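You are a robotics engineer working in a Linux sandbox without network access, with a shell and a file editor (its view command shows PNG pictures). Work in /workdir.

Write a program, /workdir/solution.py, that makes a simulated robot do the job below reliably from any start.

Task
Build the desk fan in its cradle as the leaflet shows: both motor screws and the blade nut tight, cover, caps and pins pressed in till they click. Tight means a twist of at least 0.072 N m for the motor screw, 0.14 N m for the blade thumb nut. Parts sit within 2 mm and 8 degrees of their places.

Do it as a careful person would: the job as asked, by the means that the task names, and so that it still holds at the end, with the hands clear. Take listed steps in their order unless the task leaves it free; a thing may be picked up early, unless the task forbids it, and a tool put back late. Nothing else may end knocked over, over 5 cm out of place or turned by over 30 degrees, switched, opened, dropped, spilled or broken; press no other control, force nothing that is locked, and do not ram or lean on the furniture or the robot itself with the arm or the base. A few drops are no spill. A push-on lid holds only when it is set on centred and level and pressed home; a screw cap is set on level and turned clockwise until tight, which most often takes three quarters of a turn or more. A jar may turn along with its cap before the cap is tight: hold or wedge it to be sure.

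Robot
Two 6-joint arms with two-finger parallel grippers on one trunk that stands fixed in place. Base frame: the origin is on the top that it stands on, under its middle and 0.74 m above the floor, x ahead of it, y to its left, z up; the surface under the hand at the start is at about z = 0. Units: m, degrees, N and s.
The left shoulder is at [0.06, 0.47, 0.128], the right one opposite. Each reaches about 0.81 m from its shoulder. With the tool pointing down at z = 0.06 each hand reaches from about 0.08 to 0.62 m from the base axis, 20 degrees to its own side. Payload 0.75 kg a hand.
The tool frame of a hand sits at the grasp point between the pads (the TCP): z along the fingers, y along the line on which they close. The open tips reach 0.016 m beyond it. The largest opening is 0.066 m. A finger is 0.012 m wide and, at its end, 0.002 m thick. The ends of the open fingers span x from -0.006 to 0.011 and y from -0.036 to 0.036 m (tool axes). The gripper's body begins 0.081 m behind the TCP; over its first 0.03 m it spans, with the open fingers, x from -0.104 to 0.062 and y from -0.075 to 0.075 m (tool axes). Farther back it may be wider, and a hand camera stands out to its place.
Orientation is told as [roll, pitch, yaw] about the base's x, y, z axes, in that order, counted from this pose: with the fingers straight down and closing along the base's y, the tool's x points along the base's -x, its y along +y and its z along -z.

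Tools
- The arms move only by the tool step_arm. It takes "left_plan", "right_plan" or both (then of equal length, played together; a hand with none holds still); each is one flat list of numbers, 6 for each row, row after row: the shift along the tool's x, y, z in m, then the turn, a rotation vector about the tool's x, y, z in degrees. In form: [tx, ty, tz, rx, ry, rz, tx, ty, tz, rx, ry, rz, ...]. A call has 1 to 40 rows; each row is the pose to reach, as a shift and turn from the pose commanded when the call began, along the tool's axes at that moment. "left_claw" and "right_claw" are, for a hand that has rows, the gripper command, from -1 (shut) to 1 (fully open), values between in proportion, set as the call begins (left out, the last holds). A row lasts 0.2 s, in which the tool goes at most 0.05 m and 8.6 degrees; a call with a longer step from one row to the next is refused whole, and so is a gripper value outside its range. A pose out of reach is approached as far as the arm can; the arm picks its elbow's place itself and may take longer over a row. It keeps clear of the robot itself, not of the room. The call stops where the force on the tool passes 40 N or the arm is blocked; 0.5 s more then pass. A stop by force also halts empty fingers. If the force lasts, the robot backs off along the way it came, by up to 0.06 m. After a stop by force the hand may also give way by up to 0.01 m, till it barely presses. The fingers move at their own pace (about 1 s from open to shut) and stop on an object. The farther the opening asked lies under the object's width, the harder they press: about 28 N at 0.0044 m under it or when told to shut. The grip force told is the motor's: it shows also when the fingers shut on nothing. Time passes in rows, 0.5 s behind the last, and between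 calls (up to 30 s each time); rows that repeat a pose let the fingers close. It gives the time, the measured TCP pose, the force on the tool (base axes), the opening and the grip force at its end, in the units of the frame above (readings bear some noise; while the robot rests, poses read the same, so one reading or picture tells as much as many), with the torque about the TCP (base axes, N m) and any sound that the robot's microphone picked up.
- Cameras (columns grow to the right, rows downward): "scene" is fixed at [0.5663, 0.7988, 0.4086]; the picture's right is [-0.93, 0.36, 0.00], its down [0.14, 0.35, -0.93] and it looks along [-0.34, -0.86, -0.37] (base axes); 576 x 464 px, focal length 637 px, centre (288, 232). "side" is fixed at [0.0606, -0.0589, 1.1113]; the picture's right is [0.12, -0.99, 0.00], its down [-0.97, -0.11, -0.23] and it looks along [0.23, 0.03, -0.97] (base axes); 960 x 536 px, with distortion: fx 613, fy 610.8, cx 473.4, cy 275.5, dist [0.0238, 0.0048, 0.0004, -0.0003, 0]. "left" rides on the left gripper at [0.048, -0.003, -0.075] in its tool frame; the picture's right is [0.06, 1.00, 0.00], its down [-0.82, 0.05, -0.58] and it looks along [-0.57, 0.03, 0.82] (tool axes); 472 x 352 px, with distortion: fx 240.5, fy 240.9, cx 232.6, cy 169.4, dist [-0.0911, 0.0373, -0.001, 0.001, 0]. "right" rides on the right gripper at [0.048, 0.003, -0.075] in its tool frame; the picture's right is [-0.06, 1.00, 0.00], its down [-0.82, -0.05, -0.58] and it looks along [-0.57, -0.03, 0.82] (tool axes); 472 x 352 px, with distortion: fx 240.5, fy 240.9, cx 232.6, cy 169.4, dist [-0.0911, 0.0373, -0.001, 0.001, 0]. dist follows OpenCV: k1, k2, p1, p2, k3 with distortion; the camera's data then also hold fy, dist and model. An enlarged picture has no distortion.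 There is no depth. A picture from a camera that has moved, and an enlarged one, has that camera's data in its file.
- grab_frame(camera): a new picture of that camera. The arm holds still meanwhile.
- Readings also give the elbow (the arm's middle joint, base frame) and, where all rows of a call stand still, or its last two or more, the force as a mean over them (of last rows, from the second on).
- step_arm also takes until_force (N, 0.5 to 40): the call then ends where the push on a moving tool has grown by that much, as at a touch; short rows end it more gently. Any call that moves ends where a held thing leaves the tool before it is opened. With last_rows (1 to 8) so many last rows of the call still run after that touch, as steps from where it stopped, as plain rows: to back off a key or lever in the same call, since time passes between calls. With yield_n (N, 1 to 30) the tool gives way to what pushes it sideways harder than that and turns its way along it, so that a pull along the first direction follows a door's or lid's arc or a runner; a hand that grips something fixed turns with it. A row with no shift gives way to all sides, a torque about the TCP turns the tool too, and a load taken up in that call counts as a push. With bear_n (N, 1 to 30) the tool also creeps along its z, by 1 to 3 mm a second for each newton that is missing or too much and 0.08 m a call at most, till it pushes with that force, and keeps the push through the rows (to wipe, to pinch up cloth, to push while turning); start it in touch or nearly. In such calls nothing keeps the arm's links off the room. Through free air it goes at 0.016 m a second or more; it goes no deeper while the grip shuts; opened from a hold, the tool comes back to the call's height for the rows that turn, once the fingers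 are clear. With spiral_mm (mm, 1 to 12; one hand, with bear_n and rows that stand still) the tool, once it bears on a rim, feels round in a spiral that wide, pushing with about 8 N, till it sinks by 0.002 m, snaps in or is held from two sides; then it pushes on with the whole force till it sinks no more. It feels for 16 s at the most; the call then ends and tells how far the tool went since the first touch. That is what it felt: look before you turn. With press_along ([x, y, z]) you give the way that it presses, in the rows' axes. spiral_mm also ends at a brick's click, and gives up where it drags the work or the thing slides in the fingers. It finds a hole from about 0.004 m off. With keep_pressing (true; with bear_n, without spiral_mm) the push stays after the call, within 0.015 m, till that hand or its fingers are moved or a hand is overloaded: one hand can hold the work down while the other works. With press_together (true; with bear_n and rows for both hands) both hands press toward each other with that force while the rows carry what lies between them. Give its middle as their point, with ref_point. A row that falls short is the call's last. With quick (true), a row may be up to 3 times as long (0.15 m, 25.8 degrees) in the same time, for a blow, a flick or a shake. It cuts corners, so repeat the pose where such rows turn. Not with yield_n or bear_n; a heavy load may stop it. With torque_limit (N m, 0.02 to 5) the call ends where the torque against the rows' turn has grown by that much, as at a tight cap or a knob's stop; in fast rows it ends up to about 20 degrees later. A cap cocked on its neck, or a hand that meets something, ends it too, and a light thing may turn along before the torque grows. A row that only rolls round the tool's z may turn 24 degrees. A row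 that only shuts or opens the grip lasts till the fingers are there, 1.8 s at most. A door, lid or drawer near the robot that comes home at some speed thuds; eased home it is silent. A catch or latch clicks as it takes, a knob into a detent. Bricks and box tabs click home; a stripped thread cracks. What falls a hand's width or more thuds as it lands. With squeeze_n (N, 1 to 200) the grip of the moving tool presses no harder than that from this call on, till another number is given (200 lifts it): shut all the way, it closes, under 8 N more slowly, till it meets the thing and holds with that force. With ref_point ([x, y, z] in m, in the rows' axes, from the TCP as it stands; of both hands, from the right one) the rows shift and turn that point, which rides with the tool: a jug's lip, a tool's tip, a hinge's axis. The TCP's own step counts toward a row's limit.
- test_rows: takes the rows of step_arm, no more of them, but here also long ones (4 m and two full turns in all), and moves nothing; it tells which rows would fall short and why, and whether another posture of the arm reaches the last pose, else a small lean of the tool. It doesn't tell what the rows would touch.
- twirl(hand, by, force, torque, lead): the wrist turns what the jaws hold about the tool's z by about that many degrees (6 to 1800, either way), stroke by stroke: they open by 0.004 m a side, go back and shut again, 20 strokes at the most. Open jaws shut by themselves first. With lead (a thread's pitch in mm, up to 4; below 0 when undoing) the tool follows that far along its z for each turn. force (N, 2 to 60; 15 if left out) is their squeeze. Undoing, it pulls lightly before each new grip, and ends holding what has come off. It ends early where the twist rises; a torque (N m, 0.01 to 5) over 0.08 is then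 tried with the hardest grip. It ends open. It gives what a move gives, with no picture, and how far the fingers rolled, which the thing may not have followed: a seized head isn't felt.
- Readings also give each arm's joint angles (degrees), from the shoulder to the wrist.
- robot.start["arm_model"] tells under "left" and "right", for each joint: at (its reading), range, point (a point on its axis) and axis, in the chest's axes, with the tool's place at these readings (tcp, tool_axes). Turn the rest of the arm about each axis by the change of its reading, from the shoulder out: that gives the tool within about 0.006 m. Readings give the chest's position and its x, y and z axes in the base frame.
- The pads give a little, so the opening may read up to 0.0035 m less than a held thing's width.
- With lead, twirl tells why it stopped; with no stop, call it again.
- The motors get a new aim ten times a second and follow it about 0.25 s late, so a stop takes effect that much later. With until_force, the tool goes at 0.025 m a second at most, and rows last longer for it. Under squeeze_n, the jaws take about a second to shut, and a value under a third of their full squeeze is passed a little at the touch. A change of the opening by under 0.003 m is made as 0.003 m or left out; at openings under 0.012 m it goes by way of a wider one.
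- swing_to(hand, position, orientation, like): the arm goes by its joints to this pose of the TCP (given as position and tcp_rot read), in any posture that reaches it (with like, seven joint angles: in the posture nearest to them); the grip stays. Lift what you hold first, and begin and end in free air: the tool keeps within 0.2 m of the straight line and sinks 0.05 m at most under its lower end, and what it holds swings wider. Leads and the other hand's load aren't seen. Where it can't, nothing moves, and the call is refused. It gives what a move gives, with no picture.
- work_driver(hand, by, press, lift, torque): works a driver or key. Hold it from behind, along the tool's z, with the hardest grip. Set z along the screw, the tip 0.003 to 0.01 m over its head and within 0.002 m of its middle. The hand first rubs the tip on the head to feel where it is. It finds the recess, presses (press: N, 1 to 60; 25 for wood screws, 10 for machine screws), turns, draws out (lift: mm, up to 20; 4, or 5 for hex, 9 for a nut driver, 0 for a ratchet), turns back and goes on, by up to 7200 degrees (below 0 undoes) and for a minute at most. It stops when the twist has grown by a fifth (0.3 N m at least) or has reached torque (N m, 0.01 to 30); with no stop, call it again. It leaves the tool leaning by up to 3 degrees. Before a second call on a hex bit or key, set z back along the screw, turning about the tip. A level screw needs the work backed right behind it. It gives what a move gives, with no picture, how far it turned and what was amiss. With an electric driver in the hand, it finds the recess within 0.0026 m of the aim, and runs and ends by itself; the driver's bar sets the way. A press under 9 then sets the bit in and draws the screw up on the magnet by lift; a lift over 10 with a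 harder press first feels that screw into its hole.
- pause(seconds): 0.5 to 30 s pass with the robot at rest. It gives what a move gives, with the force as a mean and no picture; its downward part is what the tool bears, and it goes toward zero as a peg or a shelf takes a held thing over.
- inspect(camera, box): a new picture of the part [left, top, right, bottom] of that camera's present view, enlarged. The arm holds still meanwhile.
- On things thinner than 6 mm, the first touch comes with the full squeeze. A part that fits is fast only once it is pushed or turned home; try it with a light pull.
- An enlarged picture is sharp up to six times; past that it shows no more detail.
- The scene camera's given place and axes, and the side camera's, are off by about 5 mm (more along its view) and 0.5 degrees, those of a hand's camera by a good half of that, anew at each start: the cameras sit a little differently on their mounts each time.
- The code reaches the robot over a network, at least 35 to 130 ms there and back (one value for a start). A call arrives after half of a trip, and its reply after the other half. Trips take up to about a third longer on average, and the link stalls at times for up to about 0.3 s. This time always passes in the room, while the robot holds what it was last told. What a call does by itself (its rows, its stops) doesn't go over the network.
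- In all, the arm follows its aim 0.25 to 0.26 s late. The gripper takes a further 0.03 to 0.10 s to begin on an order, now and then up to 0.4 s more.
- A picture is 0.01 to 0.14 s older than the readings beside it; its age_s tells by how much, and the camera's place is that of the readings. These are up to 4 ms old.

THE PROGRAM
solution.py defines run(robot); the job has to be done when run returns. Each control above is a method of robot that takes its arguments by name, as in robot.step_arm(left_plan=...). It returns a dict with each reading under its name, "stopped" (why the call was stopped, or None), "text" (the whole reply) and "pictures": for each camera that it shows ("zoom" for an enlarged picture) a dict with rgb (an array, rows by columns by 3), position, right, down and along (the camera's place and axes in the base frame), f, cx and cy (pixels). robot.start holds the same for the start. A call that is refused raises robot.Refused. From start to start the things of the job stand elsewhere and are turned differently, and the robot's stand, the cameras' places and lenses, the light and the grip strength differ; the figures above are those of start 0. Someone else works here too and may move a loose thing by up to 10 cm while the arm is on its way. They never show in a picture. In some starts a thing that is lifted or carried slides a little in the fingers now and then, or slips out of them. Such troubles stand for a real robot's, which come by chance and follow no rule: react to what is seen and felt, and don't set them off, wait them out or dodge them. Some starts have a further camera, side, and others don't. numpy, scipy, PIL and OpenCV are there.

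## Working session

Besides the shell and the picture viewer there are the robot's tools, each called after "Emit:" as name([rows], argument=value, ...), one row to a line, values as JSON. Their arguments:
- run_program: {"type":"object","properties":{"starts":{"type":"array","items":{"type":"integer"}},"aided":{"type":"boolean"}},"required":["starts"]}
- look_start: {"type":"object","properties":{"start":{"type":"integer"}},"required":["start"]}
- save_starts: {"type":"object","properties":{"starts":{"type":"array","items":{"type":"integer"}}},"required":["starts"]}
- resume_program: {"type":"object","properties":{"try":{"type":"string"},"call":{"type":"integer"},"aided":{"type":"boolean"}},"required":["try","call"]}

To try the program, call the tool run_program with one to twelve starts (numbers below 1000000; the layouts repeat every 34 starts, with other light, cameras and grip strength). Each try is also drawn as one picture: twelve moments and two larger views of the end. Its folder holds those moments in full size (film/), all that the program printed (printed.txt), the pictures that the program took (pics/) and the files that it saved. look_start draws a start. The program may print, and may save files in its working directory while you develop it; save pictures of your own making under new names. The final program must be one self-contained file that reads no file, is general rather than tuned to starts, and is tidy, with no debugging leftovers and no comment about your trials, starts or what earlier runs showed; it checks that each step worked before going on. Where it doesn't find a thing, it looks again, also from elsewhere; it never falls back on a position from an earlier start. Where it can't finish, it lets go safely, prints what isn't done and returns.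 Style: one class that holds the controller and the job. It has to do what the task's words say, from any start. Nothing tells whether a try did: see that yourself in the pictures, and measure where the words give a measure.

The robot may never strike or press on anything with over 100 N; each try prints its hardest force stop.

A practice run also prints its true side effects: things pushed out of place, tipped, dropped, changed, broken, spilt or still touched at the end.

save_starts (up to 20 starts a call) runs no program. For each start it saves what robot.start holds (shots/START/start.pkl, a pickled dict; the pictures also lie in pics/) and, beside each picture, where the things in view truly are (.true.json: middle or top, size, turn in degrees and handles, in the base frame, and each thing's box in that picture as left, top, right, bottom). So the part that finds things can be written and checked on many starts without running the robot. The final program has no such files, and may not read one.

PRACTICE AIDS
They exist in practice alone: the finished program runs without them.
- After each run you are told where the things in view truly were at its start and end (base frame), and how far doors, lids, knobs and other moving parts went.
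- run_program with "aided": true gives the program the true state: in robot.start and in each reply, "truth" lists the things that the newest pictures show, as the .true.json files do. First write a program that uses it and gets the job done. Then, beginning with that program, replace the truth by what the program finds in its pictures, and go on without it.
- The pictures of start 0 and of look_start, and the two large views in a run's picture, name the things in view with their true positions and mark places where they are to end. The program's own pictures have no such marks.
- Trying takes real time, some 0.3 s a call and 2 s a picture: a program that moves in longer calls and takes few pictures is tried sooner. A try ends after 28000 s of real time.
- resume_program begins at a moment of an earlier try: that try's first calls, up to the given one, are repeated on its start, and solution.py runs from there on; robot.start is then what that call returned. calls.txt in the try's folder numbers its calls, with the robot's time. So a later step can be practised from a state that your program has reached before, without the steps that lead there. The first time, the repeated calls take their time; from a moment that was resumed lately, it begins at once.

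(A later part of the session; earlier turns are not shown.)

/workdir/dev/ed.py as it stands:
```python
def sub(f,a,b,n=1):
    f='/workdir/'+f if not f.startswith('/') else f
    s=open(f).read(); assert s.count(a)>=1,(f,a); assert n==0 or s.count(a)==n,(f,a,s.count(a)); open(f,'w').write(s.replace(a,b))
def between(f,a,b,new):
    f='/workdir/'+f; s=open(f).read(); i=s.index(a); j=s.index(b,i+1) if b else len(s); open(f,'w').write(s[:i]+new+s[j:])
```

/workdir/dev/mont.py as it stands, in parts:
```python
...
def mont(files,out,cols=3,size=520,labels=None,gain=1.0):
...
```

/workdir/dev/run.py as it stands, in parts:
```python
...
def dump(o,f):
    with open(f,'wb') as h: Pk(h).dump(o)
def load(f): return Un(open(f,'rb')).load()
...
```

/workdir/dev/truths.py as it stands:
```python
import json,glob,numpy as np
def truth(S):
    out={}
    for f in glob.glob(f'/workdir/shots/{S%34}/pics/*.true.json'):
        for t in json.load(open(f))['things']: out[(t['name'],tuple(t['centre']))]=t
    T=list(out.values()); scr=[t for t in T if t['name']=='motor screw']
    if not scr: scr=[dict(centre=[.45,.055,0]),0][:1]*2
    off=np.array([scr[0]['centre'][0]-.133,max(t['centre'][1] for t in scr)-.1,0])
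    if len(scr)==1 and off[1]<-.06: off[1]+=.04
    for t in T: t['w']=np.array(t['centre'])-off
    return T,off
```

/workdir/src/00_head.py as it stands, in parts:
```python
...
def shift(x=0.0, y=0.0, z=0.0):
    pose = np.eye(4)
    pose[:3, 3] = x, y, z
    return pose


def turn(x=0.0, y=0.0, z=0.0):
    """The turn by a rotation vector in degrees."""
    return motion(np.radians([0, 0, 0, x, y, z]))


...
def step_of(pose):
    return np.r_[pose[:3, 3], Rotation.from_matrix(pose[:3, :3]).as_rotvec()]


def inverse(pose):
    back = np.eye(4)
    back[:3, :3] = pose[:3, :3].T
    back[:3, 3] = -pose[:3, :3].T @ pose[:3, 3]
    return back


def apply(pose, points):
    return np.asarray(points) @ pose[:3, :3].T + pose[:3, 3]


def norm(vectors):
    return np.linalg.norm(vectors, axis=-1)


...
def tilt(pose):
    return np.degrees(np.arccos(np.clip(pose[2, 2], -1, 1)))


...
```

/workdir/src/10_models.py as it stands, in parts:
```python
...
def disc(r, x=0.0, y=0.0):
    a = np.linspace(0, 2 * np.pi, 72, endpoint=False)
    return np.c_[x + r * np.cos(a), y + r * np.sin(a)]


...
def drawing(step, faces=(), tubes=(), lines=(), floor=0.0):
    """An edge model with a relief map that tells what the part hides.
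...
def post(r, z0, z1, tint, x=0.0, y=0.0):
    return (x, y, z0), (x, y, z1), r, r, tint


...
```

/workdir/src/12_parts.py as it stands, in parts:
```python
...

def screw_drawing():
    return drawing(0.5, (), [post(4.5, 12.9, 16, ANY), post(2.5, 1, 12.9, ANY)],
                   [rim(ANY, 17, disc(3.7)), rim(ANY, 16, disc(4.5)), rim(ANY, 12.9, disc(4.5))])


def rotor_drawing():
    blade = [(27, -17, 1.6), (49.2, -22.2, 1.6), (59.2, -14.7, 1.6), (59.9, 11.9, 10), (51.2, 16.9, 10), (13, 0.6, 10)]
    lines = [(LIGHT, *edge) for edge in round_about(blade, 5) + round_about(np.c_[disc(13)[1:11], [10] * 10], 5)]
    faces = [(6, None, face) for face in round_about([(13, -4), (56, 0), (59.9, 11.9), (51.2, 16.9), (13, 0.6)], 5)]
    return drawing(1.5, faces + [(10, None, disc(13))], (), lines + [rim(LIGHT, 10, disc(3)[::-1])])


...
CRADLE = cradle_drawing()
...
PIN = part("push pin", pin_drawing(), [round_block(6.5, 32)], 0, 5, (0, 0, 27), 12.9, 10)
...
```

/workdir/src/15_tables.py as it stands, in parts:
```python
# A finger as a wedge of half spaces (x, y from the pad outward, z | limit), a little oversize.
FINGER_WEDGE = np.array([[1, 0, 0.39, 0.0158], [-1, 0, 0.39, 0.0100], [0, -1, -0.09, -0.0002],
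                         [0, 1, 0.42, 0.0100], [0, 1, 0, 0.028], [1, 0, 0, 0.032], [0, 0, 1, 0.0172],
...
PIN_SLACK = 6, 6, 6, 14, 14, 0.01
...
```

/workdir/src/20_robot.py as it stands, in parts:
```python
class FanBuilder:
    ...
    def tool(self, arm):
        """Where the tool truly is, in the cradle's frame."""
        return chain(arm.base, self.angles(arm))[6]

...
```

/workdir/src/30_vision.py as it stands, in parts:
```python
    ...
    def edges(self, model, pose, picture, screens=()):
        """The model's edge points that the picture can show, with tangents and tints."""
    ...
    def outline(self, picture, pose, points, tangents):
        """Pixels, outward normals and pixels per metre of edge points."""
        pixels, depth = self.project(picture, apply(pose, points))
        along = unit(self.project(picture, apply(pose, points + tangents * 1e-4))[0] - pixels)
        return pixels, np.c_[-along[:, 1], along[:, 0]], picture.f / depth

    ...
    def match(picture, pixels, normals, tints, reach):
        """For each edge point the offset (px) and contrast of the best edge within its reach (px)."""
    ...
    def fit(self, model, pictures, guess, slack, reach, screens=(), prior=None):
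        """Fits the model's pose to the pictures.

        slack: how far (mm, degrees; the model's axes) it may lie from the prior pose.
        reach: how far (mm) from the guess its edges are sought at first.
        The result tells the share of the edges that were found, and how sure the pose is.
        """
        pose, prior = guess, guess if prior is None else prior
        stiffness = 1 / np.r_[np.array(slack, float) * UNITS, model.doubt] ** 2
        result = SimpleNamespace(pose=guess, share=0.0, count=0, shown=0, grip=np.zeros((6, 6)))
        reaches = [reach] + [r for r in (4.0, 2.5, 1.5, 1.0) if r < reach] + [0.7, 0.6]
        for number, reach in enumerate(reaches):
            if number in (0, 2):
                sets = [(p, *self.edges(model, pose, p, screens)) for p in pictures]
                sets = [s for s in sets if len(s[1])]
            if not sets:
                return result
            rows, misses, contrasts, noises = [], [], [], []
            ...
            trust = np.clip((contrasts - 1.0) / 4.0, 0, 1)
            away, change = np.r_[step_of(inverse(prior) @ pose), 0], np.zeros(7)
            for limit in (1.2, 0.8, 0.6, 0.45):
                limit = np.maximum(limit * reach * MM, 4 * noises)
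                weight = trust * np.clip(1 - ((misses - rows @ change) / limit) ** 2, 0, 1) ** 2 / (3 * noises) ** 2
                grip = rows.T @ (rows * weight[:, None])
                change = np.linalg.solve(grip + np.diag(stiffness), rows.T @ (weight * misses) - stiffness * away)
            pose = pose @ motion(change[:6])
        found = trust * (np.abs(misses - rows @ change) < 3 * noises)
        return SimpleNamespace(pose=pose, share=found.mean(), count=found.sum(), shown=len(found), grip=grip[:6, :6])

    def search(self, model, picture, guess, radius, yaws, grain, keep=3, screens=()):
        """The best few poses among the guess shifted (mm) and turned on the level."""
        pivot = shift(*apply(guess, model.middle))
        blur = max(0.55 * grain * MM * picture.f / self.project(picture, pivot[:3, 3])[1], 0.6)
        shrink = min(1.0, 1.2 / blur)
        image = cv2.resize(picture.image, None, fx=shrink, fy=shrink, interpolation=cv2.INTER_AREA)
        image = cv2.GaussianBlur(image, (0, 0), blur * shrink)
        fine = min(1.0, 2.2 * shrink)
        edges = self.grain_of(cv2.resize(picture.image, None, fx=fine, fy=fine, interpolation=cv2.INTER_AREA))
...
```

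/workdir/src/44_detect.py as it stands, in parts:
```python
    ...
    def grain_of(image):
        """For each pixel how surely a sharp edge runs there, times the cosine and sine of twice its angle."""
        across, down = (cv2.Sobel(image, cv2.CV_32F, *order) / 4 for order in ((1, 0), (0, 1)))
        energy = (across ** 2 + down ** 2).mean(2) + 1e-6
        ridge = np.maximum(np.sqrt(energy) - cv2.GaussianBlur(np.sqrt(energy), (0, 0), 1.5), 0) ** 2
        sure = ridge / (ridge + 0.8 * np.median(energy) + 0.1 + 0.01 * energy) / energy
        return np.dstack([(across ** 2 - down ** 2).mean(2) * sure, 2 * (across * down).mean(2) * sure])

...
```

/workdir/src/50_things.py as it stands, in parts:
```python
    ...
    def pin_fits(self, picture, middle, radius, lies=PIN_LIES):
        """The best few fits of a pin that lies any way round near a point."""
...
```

View /workdir/v/a.png

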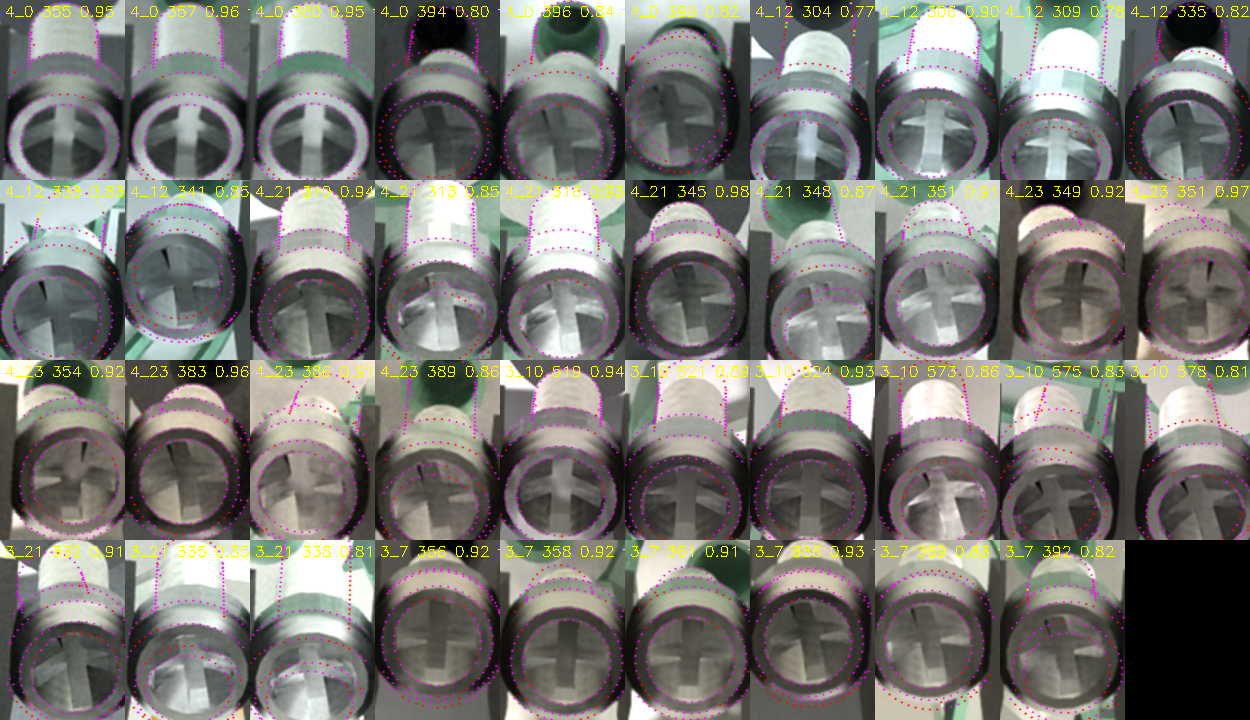

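```bash
cd /workdir; dev/py <<'E'
S=[s for s in load('/workdir/data/screws.pkl') if s[2]=='check_load']
def mk(rt=3.6,ri=2.85,zs=15.7,zu=12.9,rp=2.4,zp=0.8,rs=2.48,rh=4.5):
    return drawing(0.5, (), [post(rh, zu, zs, ANY), post(rs, 0.8, zu, ANY)],
       [rim(ANY,17,disc(rt)),rim(ANY,17,disc(ri)),rim(ANY,zs,disc(rh)),rim(ANY,zu,disc(rh)),rim(ANY,zp,disc(rp))])
FINGER_WEDGE[2]=[0,-1,-0.02,-0.0002]
m=mk(); R=[]
def scores(p,X):
    P,D,W=B.edges(m,X,p); u,n,s=B.outline(p,X,P,D); o,c=B.match(p,u,n,W,np.maximum(.6e-3*s,1.5))
    tr=np.clip((c-1)/4,0,1); mm=np.abs(o)/s/MM
    gx,gy=(cv2.Sobel(p.image,cv2.CV_32F,*k)/8 for k in((1,0),(0,1)))
    at=u[None].astype(np.float32); a=cv2.remap(gx,at,None,1)[0]; b_=cv2.remap(gy,at,None,1)[0]
    gn=norm(a*n[:,:1]+b_*n[:,1:]); gt=norm(a*n[:,1:]-b_*n[:,:1])
    G=cv2.remap(B.grain_of(p.image),at,None,1)[0]; gr=G[:,0]*(n[:,0]**2-n[:,1]**2)+G[:,1]*2*n[:,0]*n[:,1]
    f=tr*(mm<.26); f2=tr*np.exp(-(mm/.12)**2); f3=f2*c/(c+8)
    return dict(old=f.sum()*f.mean(),llr=(f-.7).sum(),tight=(f2-.45).sum(),con=(f3-.25).sum(),grad=((gn-gt)/(gn+gt+3)-.3).sum(),grain=(gr-.2).sum(),grainm=gr.mean())
for i in range(0,len(S),3):
    g0=inverse(S[i][3].tool)@S[i][3].fits['motor screw'][2]; row=[]
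    for r,n,k,p in S[i:i+3]:
        g=p.tool@g0; F=[]
        for lean,side,dx in itertools.product((0,6,-6),(0,6,-6),(0,1,-1)):
            G=p.tool@shift(dx*MM)@shift(*g0@np.array([0,0,.0145,1])@np.eye(4)[:,:3])@turn(side,lean)@shift(*-(g0@np.array([0,0,.0145,1]))[:3])@g0
            q=B.fit(m,[p],G,(3,3,1.5,8,8,.01),1.0)
            F.append((inverse(p.tool)@q.pose,scores(p,q.pose)))
        row.append(F)
    R.append((S[i][:2],g0,row))
pickle.dump(R,open('/workdir/data/scr_fits.pkl','wb'))
for key in R[0][2][0][0][1]:
    sp=[]
    for name,g0,row in R:
        T=np.array([max(F,key=lambda f:f[1][key])[0][:3,3] for F in row])/MM; sp.append(norm(T[:,:2]-np.median(T[:,:2],0)).max())
    print(key,np.round(sp,1))
for name,g0,row in R:
    X=[max(F,key=lambda f:f[1]['grain']) for F in row]
    print(name,'prior',g0[:3,3]/MM,'turn',[np.round(P6(x[0]@inverse(g0))[3:5]).tolist() for x in X],[round(x[1]['grainm'],2) for x in X],X[0][0][:3,3]/MM)
E
```

```text
old [0.1 0.6 0.3 0.1 0.  2.  0.3 1.2 0.  0.5 0.1 3.4 0.3]
llr [0.1 0.6 0.3 0.4 0.  2.  0.3 0.4 0.  0.7 0.1 3.4 0.3]
tight [0.  0.1 0.1 0.2 0.  0.3 0.3 0.4 0.  0.7 0.1 0.8 0.1]
con [0.  0.1 0.1 0.2 0.  0.3 0.3 0.4 0.  0.7 0.1 0.8 0.1]
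grad [0.  0.1 0.1 0.  0.  0.5 0.3 0.4 0.1 0.7 0.1 0.8 0.1]
grain [0.  0.  0.1 0.2 0.  0.5 0.3 0.4 0.  0.7 0.1 0.8 0.1]
grainm [0.  0.1 0.1 0.2 0.  0.5 0.3 0.4 0.  0.7 0.1 0.8 0.1]
('064_start0', 355) prior [ 1.61 -0.1  31.99] turn [[-1.0, 3.0], [-1.0, 3.0], [-1.0, 3.0]] [np.float64(0.61), np.float64(0.58), np.float64(0.58)] [ 1.54  0.24 31.91]
('064_start0', 394) prior [ 1.36  0.03 26.88] turn [[-4.0, 1.0], [-3.0, 1.0], [-4.0, 1.0]] [np.float64(0.54), np.float64(0.46), np.float64(0.43)] [ 0.53  1.06 26.56]
('064_start12', 304) prior [ 2.52  0.01 28.61] turn [[-3.0, -1.0], [-3.0, -1.0], [-3.0, -1.0]] [np.float64(0.62), np.float64(0.54), np.float64(0.51)] [ 1.58  0.9  28.28]
('064_start12', 335) prior [ 0.66 -0.02 27.26] turn [[-5.0, 0.0], [-5.0, -0.0], [-4.0, 0.0]] [np.float64(0.6), np.float64(0.55), np.float64(0.48)] [ 0.01  1.16 27.05]
('064_start21', 310) prior [ 3.87 -0.01 29.06] turn [[-1.0, -0.0], [-1.0, -0.0], [-1.0, -0.0]] [np.float64(0.49), np.float64(0.43), np.float64(0.46)] [ 4.66  0.44 28.74]
('064_start21', 345) prior [ 0.37 -0.03 30.18] turn [[1.0, 1.0], [2.0, 1.0], [-0.0, 2.0]] [np.float64(0.56), np.float64(0.39), np.float64(0.45)] [ 1.29  0.06 29.96]
('064_start23', 349) prior [-0.38 -0.05 30.81] turn [[5.0, 0.0], [5.0, -1.0], [5.0, 0.0]] [np.float64(0.48), np.float64(0.41), np.float64(0.5)] [ 0.09 -1.76 30.57]
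('064_start23', 383) prior [ 1.89  0.07 26.82] turn [[-3.0, 1.0], [-4.0, -0.0], [-3.0, 0.0]] [np.float64(0.53), np.float64(0.41), np.float64(0.46)] [ 2.13  0.59 26.49]
('063_start10', 519) prior [ 2.85  0.02 30.39] turn [[-1.0, -0.0], [-1.0, -0.0], [-1.0, -0.0]] [np.float64(0.55), np.float64(0.47), np.float64(0.47)] [ 2.38  0.65 29.76]
('063_start10', 573) prior [ 4.77 -0.03 29.17] turn [[3.0, -10.0], [2.0, -8.0], [2.0, -10.0]] [np.float64(0.42), np.float64(0.26), np.float64(0.39)] [ 1.34 -0.48 28.59]
('063_start21', 332) prior [ 1.56 -0.02 29.42] turn [[-0.0, -1.0], [0.0, -1.0], [0.0, -1.0]] [np.float64(0.51), np.float64(0.42), np.float64(0.42)] [ 2.68  0.48 29.05]
('063_start7', 356) prior [ 1.48 -0.   27.51] turn [[-0.0, -1.0], [0.0, 0.0], [0.0, 0.0]] [np.float64(0.48), np.float64(0.55), np.float64(0.59)] [ 1.66 -0.28 27.65]
('063_start7', 386) prior [-0.13 -0.08 28.82] turn [[-0.0, 4.0], [0.0, 4.0], [-0.0, 4.0]] [np.float64(0.6), np.float64(0.48), np.float64(0.51)] [ 2.05 -0.41 29.11]
```

```bash
cd /workdir/dev; python3 - <<'E'
from ed import *
sub('15_tables','[0, -1, -0.09, -0.0002]','[0, -1, -0.09, -0.0002]',0) if 0 else None
E
cat ed.py; grep -n "0.09, -0.0002" ../src/*.py; ./py <<'E'
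import re
from truths import truth
S=[]
for r in ['064_start0','064_start12','064_start21','064_start23','064_start2','064_start18','063_start10','063_start21','063_start7','060_start5']:
    d=f'/workdir/runs/{r}'; st=int(r.split('start')[1]); N=sorted(int(f[:-4]) for f in os.listdir(d+'/p')); W=[t for t in truth(st)[0] if 'pin' in t['name']]
    for l in open(d+'/log.txt'):
        m=re.match(r'\[(\d+) .*\] examine \[(.*?)\] -> (None|\[(.*?)\] tilt (\d+))',l)
        if m:
            ns=[k for k in N if k<=int(m[1])][-2:]; mid=np.array(m[2].split(),float)*MM
            ps=[]
            for k in ns:
                p=load(f'{d}/p/{k:04d}.pkl'); p.image=cv2.imdecode(p.image,1).astype(np.float32); p.fits={}; ps.append(p)
            near=min(W,key=lambda t:norm(t['w'][:2]-mid[:2])); S.append((r,int(m[1]),mid,ps,near['w'],near['tilt'],m[3]))
            print(r,m[1],mid/MM,'truth',(near['w']/MM,near['tilt']) if norm(near['w'][:2]-mid[:2])<.03 else '-',m[3]) if m[3]=='None' or norm(near['w']-np.array(m[4].split(),float)*MM)>.002 and mid[0]>-.13 else 0
dump(S,'/workdir/data/pinex.pkl'); print(len(S))
E
```

```text
def sub(f,a,b,n=1):
    f='/workdir/'+f if not f.startswith('/') else f
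    s=open(f).read(); assert s.count(a)>=1,(f,a); assert n==0 or s.count(a)==n,(f,a,s.count(a)); open(f,'w').write(s.replace(a,b))
def between(f,a,b,new):
    f='/workdir/'+f; s=open(f).read(); i=s.index(a); j=s.index(b,i+1) if b else len(s); open(f,'w').write(s[:i]+new+s[j:])
../src/15_tables.py:3:FINGER_WEDGE = np.array([[1, 0, 0.39, 0.0158], [-1, 0, 0.39, 0.0100], [0, -1, -0.09, -0.0002],
064_start0 212 [-4.47 51.62 12.4 ] truth (array([15., 42., 13.]), 80) [-4.53 51.59 13.  ] tilt 80
064_start0 222 [-22.68  97.64  13.85] truth - [-22.68  97.21  13.  ] tilt 80
064_start12 984 [ 145.94 -290.07    6.  ] truth (array([ 146., -290.,    9.]), 100) None
064_start12 993 [ 161.83 -291.1     2.2 ] truth (array([ 146., -290.,    9.]), 100) [ 161.98 -291.04    5.  ] tilt 80
064_start23 213 [ 65.57 367.47  10.98] truth - None
064_start23 217 [-109.59  175.76    2.67] truth - None
064_start23 222 [131.69 -64.18  16.13] truth - None
064_start23 227 [142.7  109.85  27.05] truth - [133.29 113.38   1.15] tilt 98
064_start23 1027 [133.29 113.38   6.  ] truth - [133.52 115.13   0.81] tilt 92
064_start23 1031 [133.52 115.13   6.  ] truth - [133.17 114.7    8.11] tilt 88
064_start23 1035 [133.17 114.7    6.  ] truth - [132.93 115.14   9.51] tilt 87
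064_start2 204 [  92.03 -198.35    5.32] truth (array([  92., -198.,    5.]), 80) None
064_start18 217 [ 0.57 12.12 13.2 ] truth (array([ 0., 12., 13.]), 80) None
064_start18 223 [ 166.47 -122.6     7.06] truth (array([ 165., -122.,    5.]), 80) [ 160.27 -123.41    9.44] tilt 79
064_start18 228 [ 187.51 -321.28    4.09] truth (array([ 185., -320.,    5.]), 80) None
064_start18 234 [-150.21  193.54    0.64] truth - None
063_start10 213 [78.84 61.21  3.16] truth - [76.35 59.87  5.  ] tilt 80
063_start10 250 [76.35 59.87  6.  ] truth - None
063_start10 259 [-67.29 100.06  22.43] truth - [-69.27  95.57   9.18] tilt 87
063_start10 263 [-69.27  95.57   6.  ] truth - None
063_start10 273 [-163.6    39.56    2.31] truth - None
063_start10 298 [-72.87  93.24  13.09] truth - None
063_start10 302 [-118.88  170.94    0.47] truth - None
063_start10 306 [73.79 78.67  5.65] truth - None
063_start10 310 [-134.57  139.55    6.7 ] truth - None
063_start7 213 [ 185.37 -275.38    3.75] truth (array([ 183., -275.,    5.]), 80) None
063_start7 222 [101.58 197.82  14.54] truth (array([ 88., 200.,   5.]), 80) [ 89.88 199.95   4.05] tilt 73
063_start7 227 [ 193.51 -286.01   19.47] truth (array([ 183., -275.,    5.]), 80) None
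063_start7 1127 [ 123.21 -276.52    3.83] truth - [ 123.41 -276.89    5.  ] tilt 80
73
```

```bash
cd /workdir/dev; grep "examine\|pin" ../runs/064_start0/log.txt | head -14 | cut -c1-150; ./py <<'E'
S=load('/workdir/data/pinex.pkl'); ims=[];L=[]
for r,n,mid,ps,w,t,res in S:
    if (r,n) in [('064_start0',212),('064_start0',222),('064_start23',222),('064_start23',227),('063_start7',213),('063_start7',222),('063_start7',227),('063_start10',213),('063_start10',259)]:
        for p in ps: ims.append(rgb(p,1.2)); L.append(f'{r} {n}')
mont(ims,'/workdir/v/a.png',6,300,L)
from truths import truth
print([(np.round(t['w']/MM).tolist(),t['tilt']) for t in truth(0)[0] if 'pin' in t['name']])
E
```

```text
[206 362s 427r] examine [ 91.74 -23.75   5.75] -> [ 91.79 -24.6    5.  ] tilt 80 share 0.90 n 152 moved
[212 380s 436r] examine [-4.47 51.62 12.4 ] -> [-4.53 51.59 13.  ] tilt 80 share 0.98 n 143 moved
[217 392s 444r] examine [122.83 -55.09  10.99] -> [122.7  -55.56  11.41] tilt 81 share 0.93 n 156 moved
[222 402s 451r] examine [-22.68  97.64  13.85] -> [-22.68  97.21  13.  ] tilt 80 share 0.98 n 149 moved
[223 406s 452r] >> set_aside push pin 14
[223 406s 456r] >> pick push pin 14 left rough lean 0 at [-17.7   42.93  10.22]
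[226 415s 459r] locate push pin 14 True share 0.96 n 138 moved [ 0.09 -0.06 -0.18 -0.05 -0.34  0.  ] ERR [ 0.3 -0.5 -0. ]
[228 417s 461r] locate push pin 14 True share 0.92 n 133 moved [0.05 0.05 0.04 0.03 0.11 0.  ] ERR [ 0.4 -0.5  0.1]
[236 425s 465r] check_load push pin w 0.0116 share 0.99 n 100 moved [ 0.18  0.31 -0.89  0.32 -0.28 -0.  ] ERR [-0.2 -0.8  0.5]
[238 432s 469r] check_load push pin w 0.0116 share 0.98 n 99 moved [ 0.31  0.54 -0.74  0.83 -0.44  0.  ] ERR [-0.9  0.3  0.4]
[243 439s 471r] >> find push pin 14
[247 444s 475r] examine [-138.64   45.26    6.  ] -> [-138.56   46.37    5.  ] tilt 80 share 0.91 n 145 moved
[247 444s 475r] >> set_aside push pin 16
[247 444s 479r] >> pick push pin 16 left rough lean 0 at [-19.7   81.74  10.22]
[([91.0, -24.0, 5.0], 80), ([-6.0, -51.0, 13.0], 80), ([15.0, 42.0, 13.0], 80), ([122.0, -56.0, 11.0], 80)]
```

View /workdir/v/a.png

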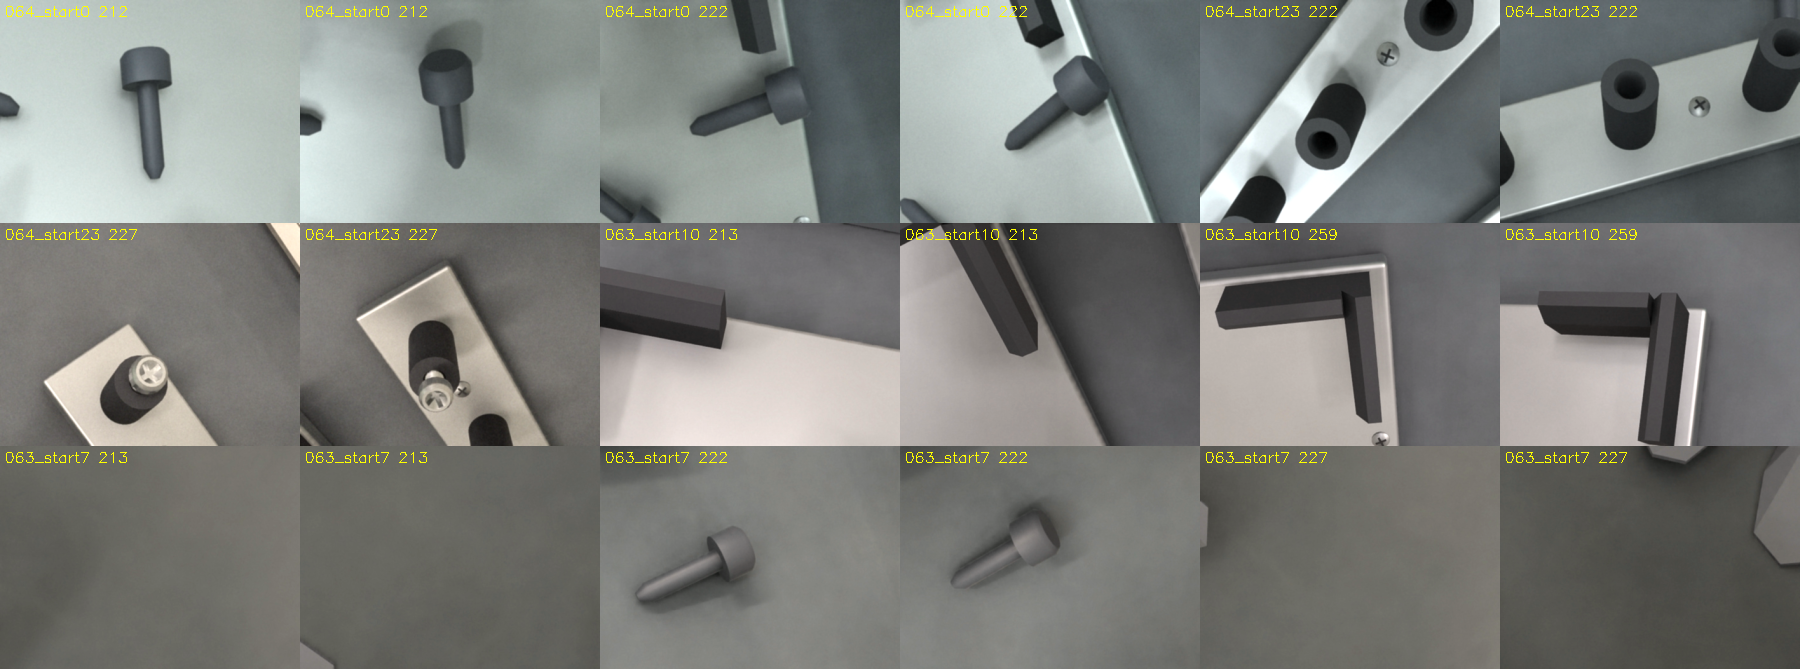

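```bash
cd /workdir/dev; python3 - <<'E'
from ed import *
sub('src/15_tables.py','[0, -1, -0.09, -0.0002]','[0, -1, -0.02, -0.0002]')
sub('src/30_vision.py','result = SimpleNamespace(pose=guess, share=0.0, count=0, shown=0, grip=np.zeros((6, 6)))',
 'result = SimpleNamespace(pose=guess, share=0.0, count=0, shown=0, exact=0.0, merit=0.0, grip=np.zeros((6, 6)))')
between('src/30_vision.py','        found = trust * (np.abs(misses','    def search(','''        off = np.abs(misses - rows @ change) / noises
        found, exact = trust * (off < 3), trust * np.exp(-off ** 2 / 2)
        return SimpleNamespace(pose=pose, share=found.mean(), count=found.sum(), shown=len(found), exact=exact.mean(),
                               merit=exact.sum() * exact.mean(), grip=grip[:6, :6])

''')
sub('src/30_vision.py','''The result tells the share of the edges that were found, and how sure the pose is.''','''The result tells the share of the edges that were found, the share found exactly, a merit
        to choose among fits by, and how sure the pose is.''')
between('src/12_parts.py','def screw_drawing','def rotor_drawing','''def screw_drawing():
    rims = [rim(ANY, z, disc(r)) for z, r in ((17, 2.85), (17, 3.6), (15.7, 4.5), (12.9, 4.5), (0.8, 2.4))]
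    return drawing(0.5, (), [post(4.5, 12.9, 15.7, ANY), post(2.48, 0.8, 12.9, ANY)], rims)


''')
E
./py <<'E'
S=load('/workdir/data/pinex.pkl'); screens=[(CRADLE,shift())]
for r,n,mid,ps,w,t,res in S:
    if r in('064_start2','064_start18') and res=='None': continue
    out=[]
    for rough in [fit for picture in ps for fit in B.pin_fits(picture, mid, 10)]:
        fits=[rough]*len(ps)
        for reach in (3,1): fits=[B.fit(PIN.model,[p],f.pose,PIN_SLACK,reach,screens) for p,f in zip(ps,fits)]
        apart=norm(step_of(inverse(fits[0].pose)@fits[-1].pose)[3:5])/DEG
        out.append((sum(f.exact*f.shown for f in fits)/(sum(f.shown for f in fits)+10),sum(f.count for f in fits)/(sum(f.shown for f in fits)+10),apart,min(f.exact for f in fits),min(f.shown for f in fits),*apply(fits[0].pose,PIN.model.middle)/MM,tilt(fits[0].pose)))
    if out: print(r[1:],n,np.round(max(out),2).tolist(),'None' if res=='None' else '')
E
```

```text
64_start0 206 [0.6, 0.89, 4.02, 0.59, 154.0, 91.86, -24.84, 6.76, 76.6] 
64_start0 212 [0.82, 0.94, 0.62, 0.83, 145.0, -4.4, 51.58, 13.2, 79.69] 
64_start0 217 [0.74, 0.95, 0.57, 0.71, 134.0, 122.74, -55.54, 11.95, 80.87] 
64_start0 222 [0.76, 0.91, 0.44, 0.75, 148.0, -22.8, 97.28, 13.31, 80.59] 
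64_start0 247 [0.63, 0.89, 0.52, 0.6, 147.0, -138.52, 46.12, 5.03, 80.79] 
64_start0 271 [0.68, 0.89, 0.4, 0.67, 145.0, -141.39, -15.08, 4.3, 80.65] 
64_start12 202 [0.68, 0.94, 0.38, 0.69, 145.0, -116.04, -60.6, 5.39, 80.91] 
64_start12 206 [0.75, 0.93, 6.93, 0.65, 148.0, 15.58, 13.26, 14.06, 80.71] 
64_start12 210 [0.75, 0.93, 0.34, 0.77, 147.0, -119.81, 30.83, 6.02, 80.79] 
64_start12 214 [0.67, 0.95, 1.54, 0.63, 149.0, 145.9, -290.59, 11.33, 99.99] 
64_start12 240 [0.71, 0.92, 1.19, 0.7, 147.0, -183.06, 1.04, 6.37, 80.47] 
64_start12 828 [0.68, 0.92, 1.67, 0.68, 154.0, -154.23, 91.77, 5.13, 80.81] 
64_start12 935 [0.69, 0.91, 0.76, 0.64, 147.0, -139.93, 44.18, 5.12, 79.99] 
64_start12 984 [0.4, 0.62, 1.97, 0.29, 130.0, 153.37, -281.39, -0.83, 84.67] None
64_start12 993 [0.72, 0.91, 0.44, 0.74, 144.0, 162.15, -290.83, 6.29, 80.26] 
64_start21 202 [0.74, 0.93, 5.22, 0.77, 123.0, 101.58, 71.16, 17.38, 179.34] 
64_start21 208 [0.6, 0.88, 2.35, 0.6, 154.0, 140.43, -235.19, 5.01, 80.46] 
64_start21 213 [0.74, 0.94, 2.74, 0.72, 145.0, 59.54, 72.88, 15.54, 77.69] 
64_start21 217 [0.68, 0.93, 0.36, 0.68, 147.0, 124.18, 188.73, 4.51, 80.68] 
64_start21 241 [0.66, 0.91, 0.21, 0.64, 145.0, -140.06, 49.22, 5.36, 80.46] 
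64_start21 773 [0.73, 0.95, 1.3, 0.66, 126.0, 102.17, 71.12, 17.94, 179.9] 
64_start21 798 [0.71, 0.89, 0.32, 0.73, 133.0, -144.77, -9.72, 5.07, 80.06] 
64_start21 861 [0.72, 0.91, 0.4, 0.74, 147.0, -142.09, -15.75, 4.87, 80.68] 
64_start23 202 [0.64, 0.85, 0.58, 0.61, 162.0, 38.57, -352.9, 7.67, 79.7] 
64_start23 206 [0.76, 0.93, 0.54, 0.77, 149.0, -58.59, -144.22, 5.39, 80.78] 
64_start23 210 [0.77, 0.95, 1.32, 0.69, 147.0, 15.23, 38.99, 14.65, 81.9] 
64_start23 213 [0.38, 0.64, 0.12, 0.0, 0.0, 61.26, 367.21, 13.81, 79.51] None
64_start23 217 [0.45, 0.75, 1.84, 0.38, 153.0, -102.48, 178.75, 14.75, 87.28] None
64_start23 222 [0.4, 0.61, 7.99, 0.28, 37.0, 133.17, -52.13, 2.9, 77.67] None
64_start23 227 [0.45, 0.67, 13.47, 0.34, 101.0, 135.65, 109.7, 10.13, 80.56] 
64_start23 250 [0.73, 0.94, 1.63, 0.7, 120.0, -137.01, 44.12, 3.24, 82.52] 
64_start23 947 [0.6, 0.78, 15.07, 0.47, 64.0, -147.9, 106.2, -4.12, 91.87] 
64_start23 1027 [0.45, 0.73, 1.18, 0.43, 54.0, 132.11, 113.66, 12.15, 84.53] 
64_start23 1031 [0.48, 0.78, 6.61, 0.48, 96.0, 133.82, 114.75, 7.73, 83.83] 
64_start23 1035 [0.46, 0.72, 7.38, 0.45, 63.0, 136.33, 109.73, 2.56, 79.72] 
64_start2 211 [0.66, 0.9, 1.63, 0.65, 145.0, 146.79, 201.97, 4.29, 80.27] 
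64_start2 217 [0.7, 0.91, 1.18, 0.72, 147.0, 148.65, 166.27, 5.02, 80.44] 
64_start2 223 [0.61, 0.89, 8.34, 0.62, 146.0, 148.35, 166.21, 6.34, 72.85] 
64_start2 229 [0.67, 0.91, 0.59, 0.64, 145.0, 146.05, 201.25, 5.99, 80.7] 
64_start18 223 [0.55, 0.75, 0.28, 0.56, 151.0, 160.53, -123.03, 9.62, 79.49] 
63_start10 203 [0.62, 0.88, 3.6, 0.57, 162.0, 70.54, -145.41, 5.82, 80.25] 
63_start10 207 [0.85, 0.95, 0.43, 0.85, 149.0, -40.74, -47.13, 13.61, 81.05] 
63_start10 213 [0.29, 0.45, 4.82, 0.3, 124.0, 82.15, 62.06, 10.24, 84.46] 
63_start10 218 [0.68, 0.88, 4.69, 0.68, 134.0, 135.99, -78.88, 11.64, 80.51] 
63_start10 245 [0.69, 0.9, 0.44, 0.68, 145.0, -140.0, 41.98, 6.19, 80.43] 
63_start10 250 [0.39, 0.58, 6.23, 0.35, 49.0, 76.6, 52.02, 7.94, 82.17] None
63_start10 259 [0.73, 0.84, 0.68, 0.66, 12.0, -69.55, 95.29, 10.49, 89.1] 
63_start10 263 [0.64, 0.78, 3.41, 0.66, 18.0, -73.94, 95.57, 3.81, 85.93] None
63_start10 273 [0.32, 0.57, 13.3, 0.33, 150.0, -164.12, 40.13, 7.87, 100.44] None
63_start10 298 [0.44, 0.66, 6.81, 0.37, 58.0, -70.6, 94.69, 10.38, 101.42] None
63_start10 302 [0.28, 0.47, 3.17, 0.24, 153.0, -122.98, 176.64, 10.36, 86.85] None
63_start10 306 [0.43, 0.66, 12.61, 0.25, 150.0, 72.25, 83.97, 22.29, 89.5] None
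63_start10 310 [0.32, 0.54, 1.45, 0.23, 149.0, -139.87, 136.77, 22.72, 87.79] None
63_start10 431 [0.72, 0.91, 0.3, 0.72, 145.0, 164.99, -334.59, 7.49, 81.69] 
63_start21 202 [0.68, 0.92, 1.33, 0.7, 127.0, 101.38, 71.36, 17.94, 179.29] 
63_start21 208 [0.64, 0.88, 0.54, 0.59, 151.0, 140.54, -235.5, 5.33, 80.28] 
63_start21 213 [0.73, 0.95, 2.22, 0.72, 145.0, 59.76, 73.14, 15.36, 78.18] 
63_start21 217 [0.67, 0.94, 0.7, 0.68, 147.0, 123.21, 188.64, 6.19, 80.49] 
63_start21 244 [0.61, 0.91, 6.62, 0.52, 145.0, -132.71, 45.78, 5.44, 80.5] 
63_start7 204 [0.69, 0.9, 0.8, 0.66, 145.0, 16.84, 213.44, 6.74, 80.13] 
63_start7 208 [0.67, 0.93, 0.29, 0.63, 149.0, 89.04, 199.78, 5.14, 80.61] 
63_start7 213 [0.14, 0.23, 3.7, 0.14, 150.0, 186.73, -272.02, 10.12, 84.64] None
63_start7 217 [0.72, 0.92, 5.95, 0.66, 146.0, 85.17, -340.1, 17.23, 75.6] 
63_start7 222 [0.49, 0.79, 6.69, 0.5, 145.0, 93.1, 201.25, -1.07, 66.27] 
63_start7 227 [0.13, 0.23, 0.54, 0.13, 148.0, 202.02, -286.26, 5.28, 82.83] None
63_start7 232 [0.69, 0.9, 0.7, 0.64, 145.0, 17.18, 213.53, 6.61, 79.92] 
63_start7 266 [0.68, 0.92, 0.5, 0.66, 145.0, -139.7, 45.04, 4.95, 80.87] 
63_start7 924 [0.63, 0.86, 7.07, 0.56, 147.0, -139.75, -16.35, 6.44, 74.6] 
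63_start7 1127 [0.66, 0.91, 1.18, 0.69, 88.0, 123.21, -277.95, 8.65, 79.85] 
```

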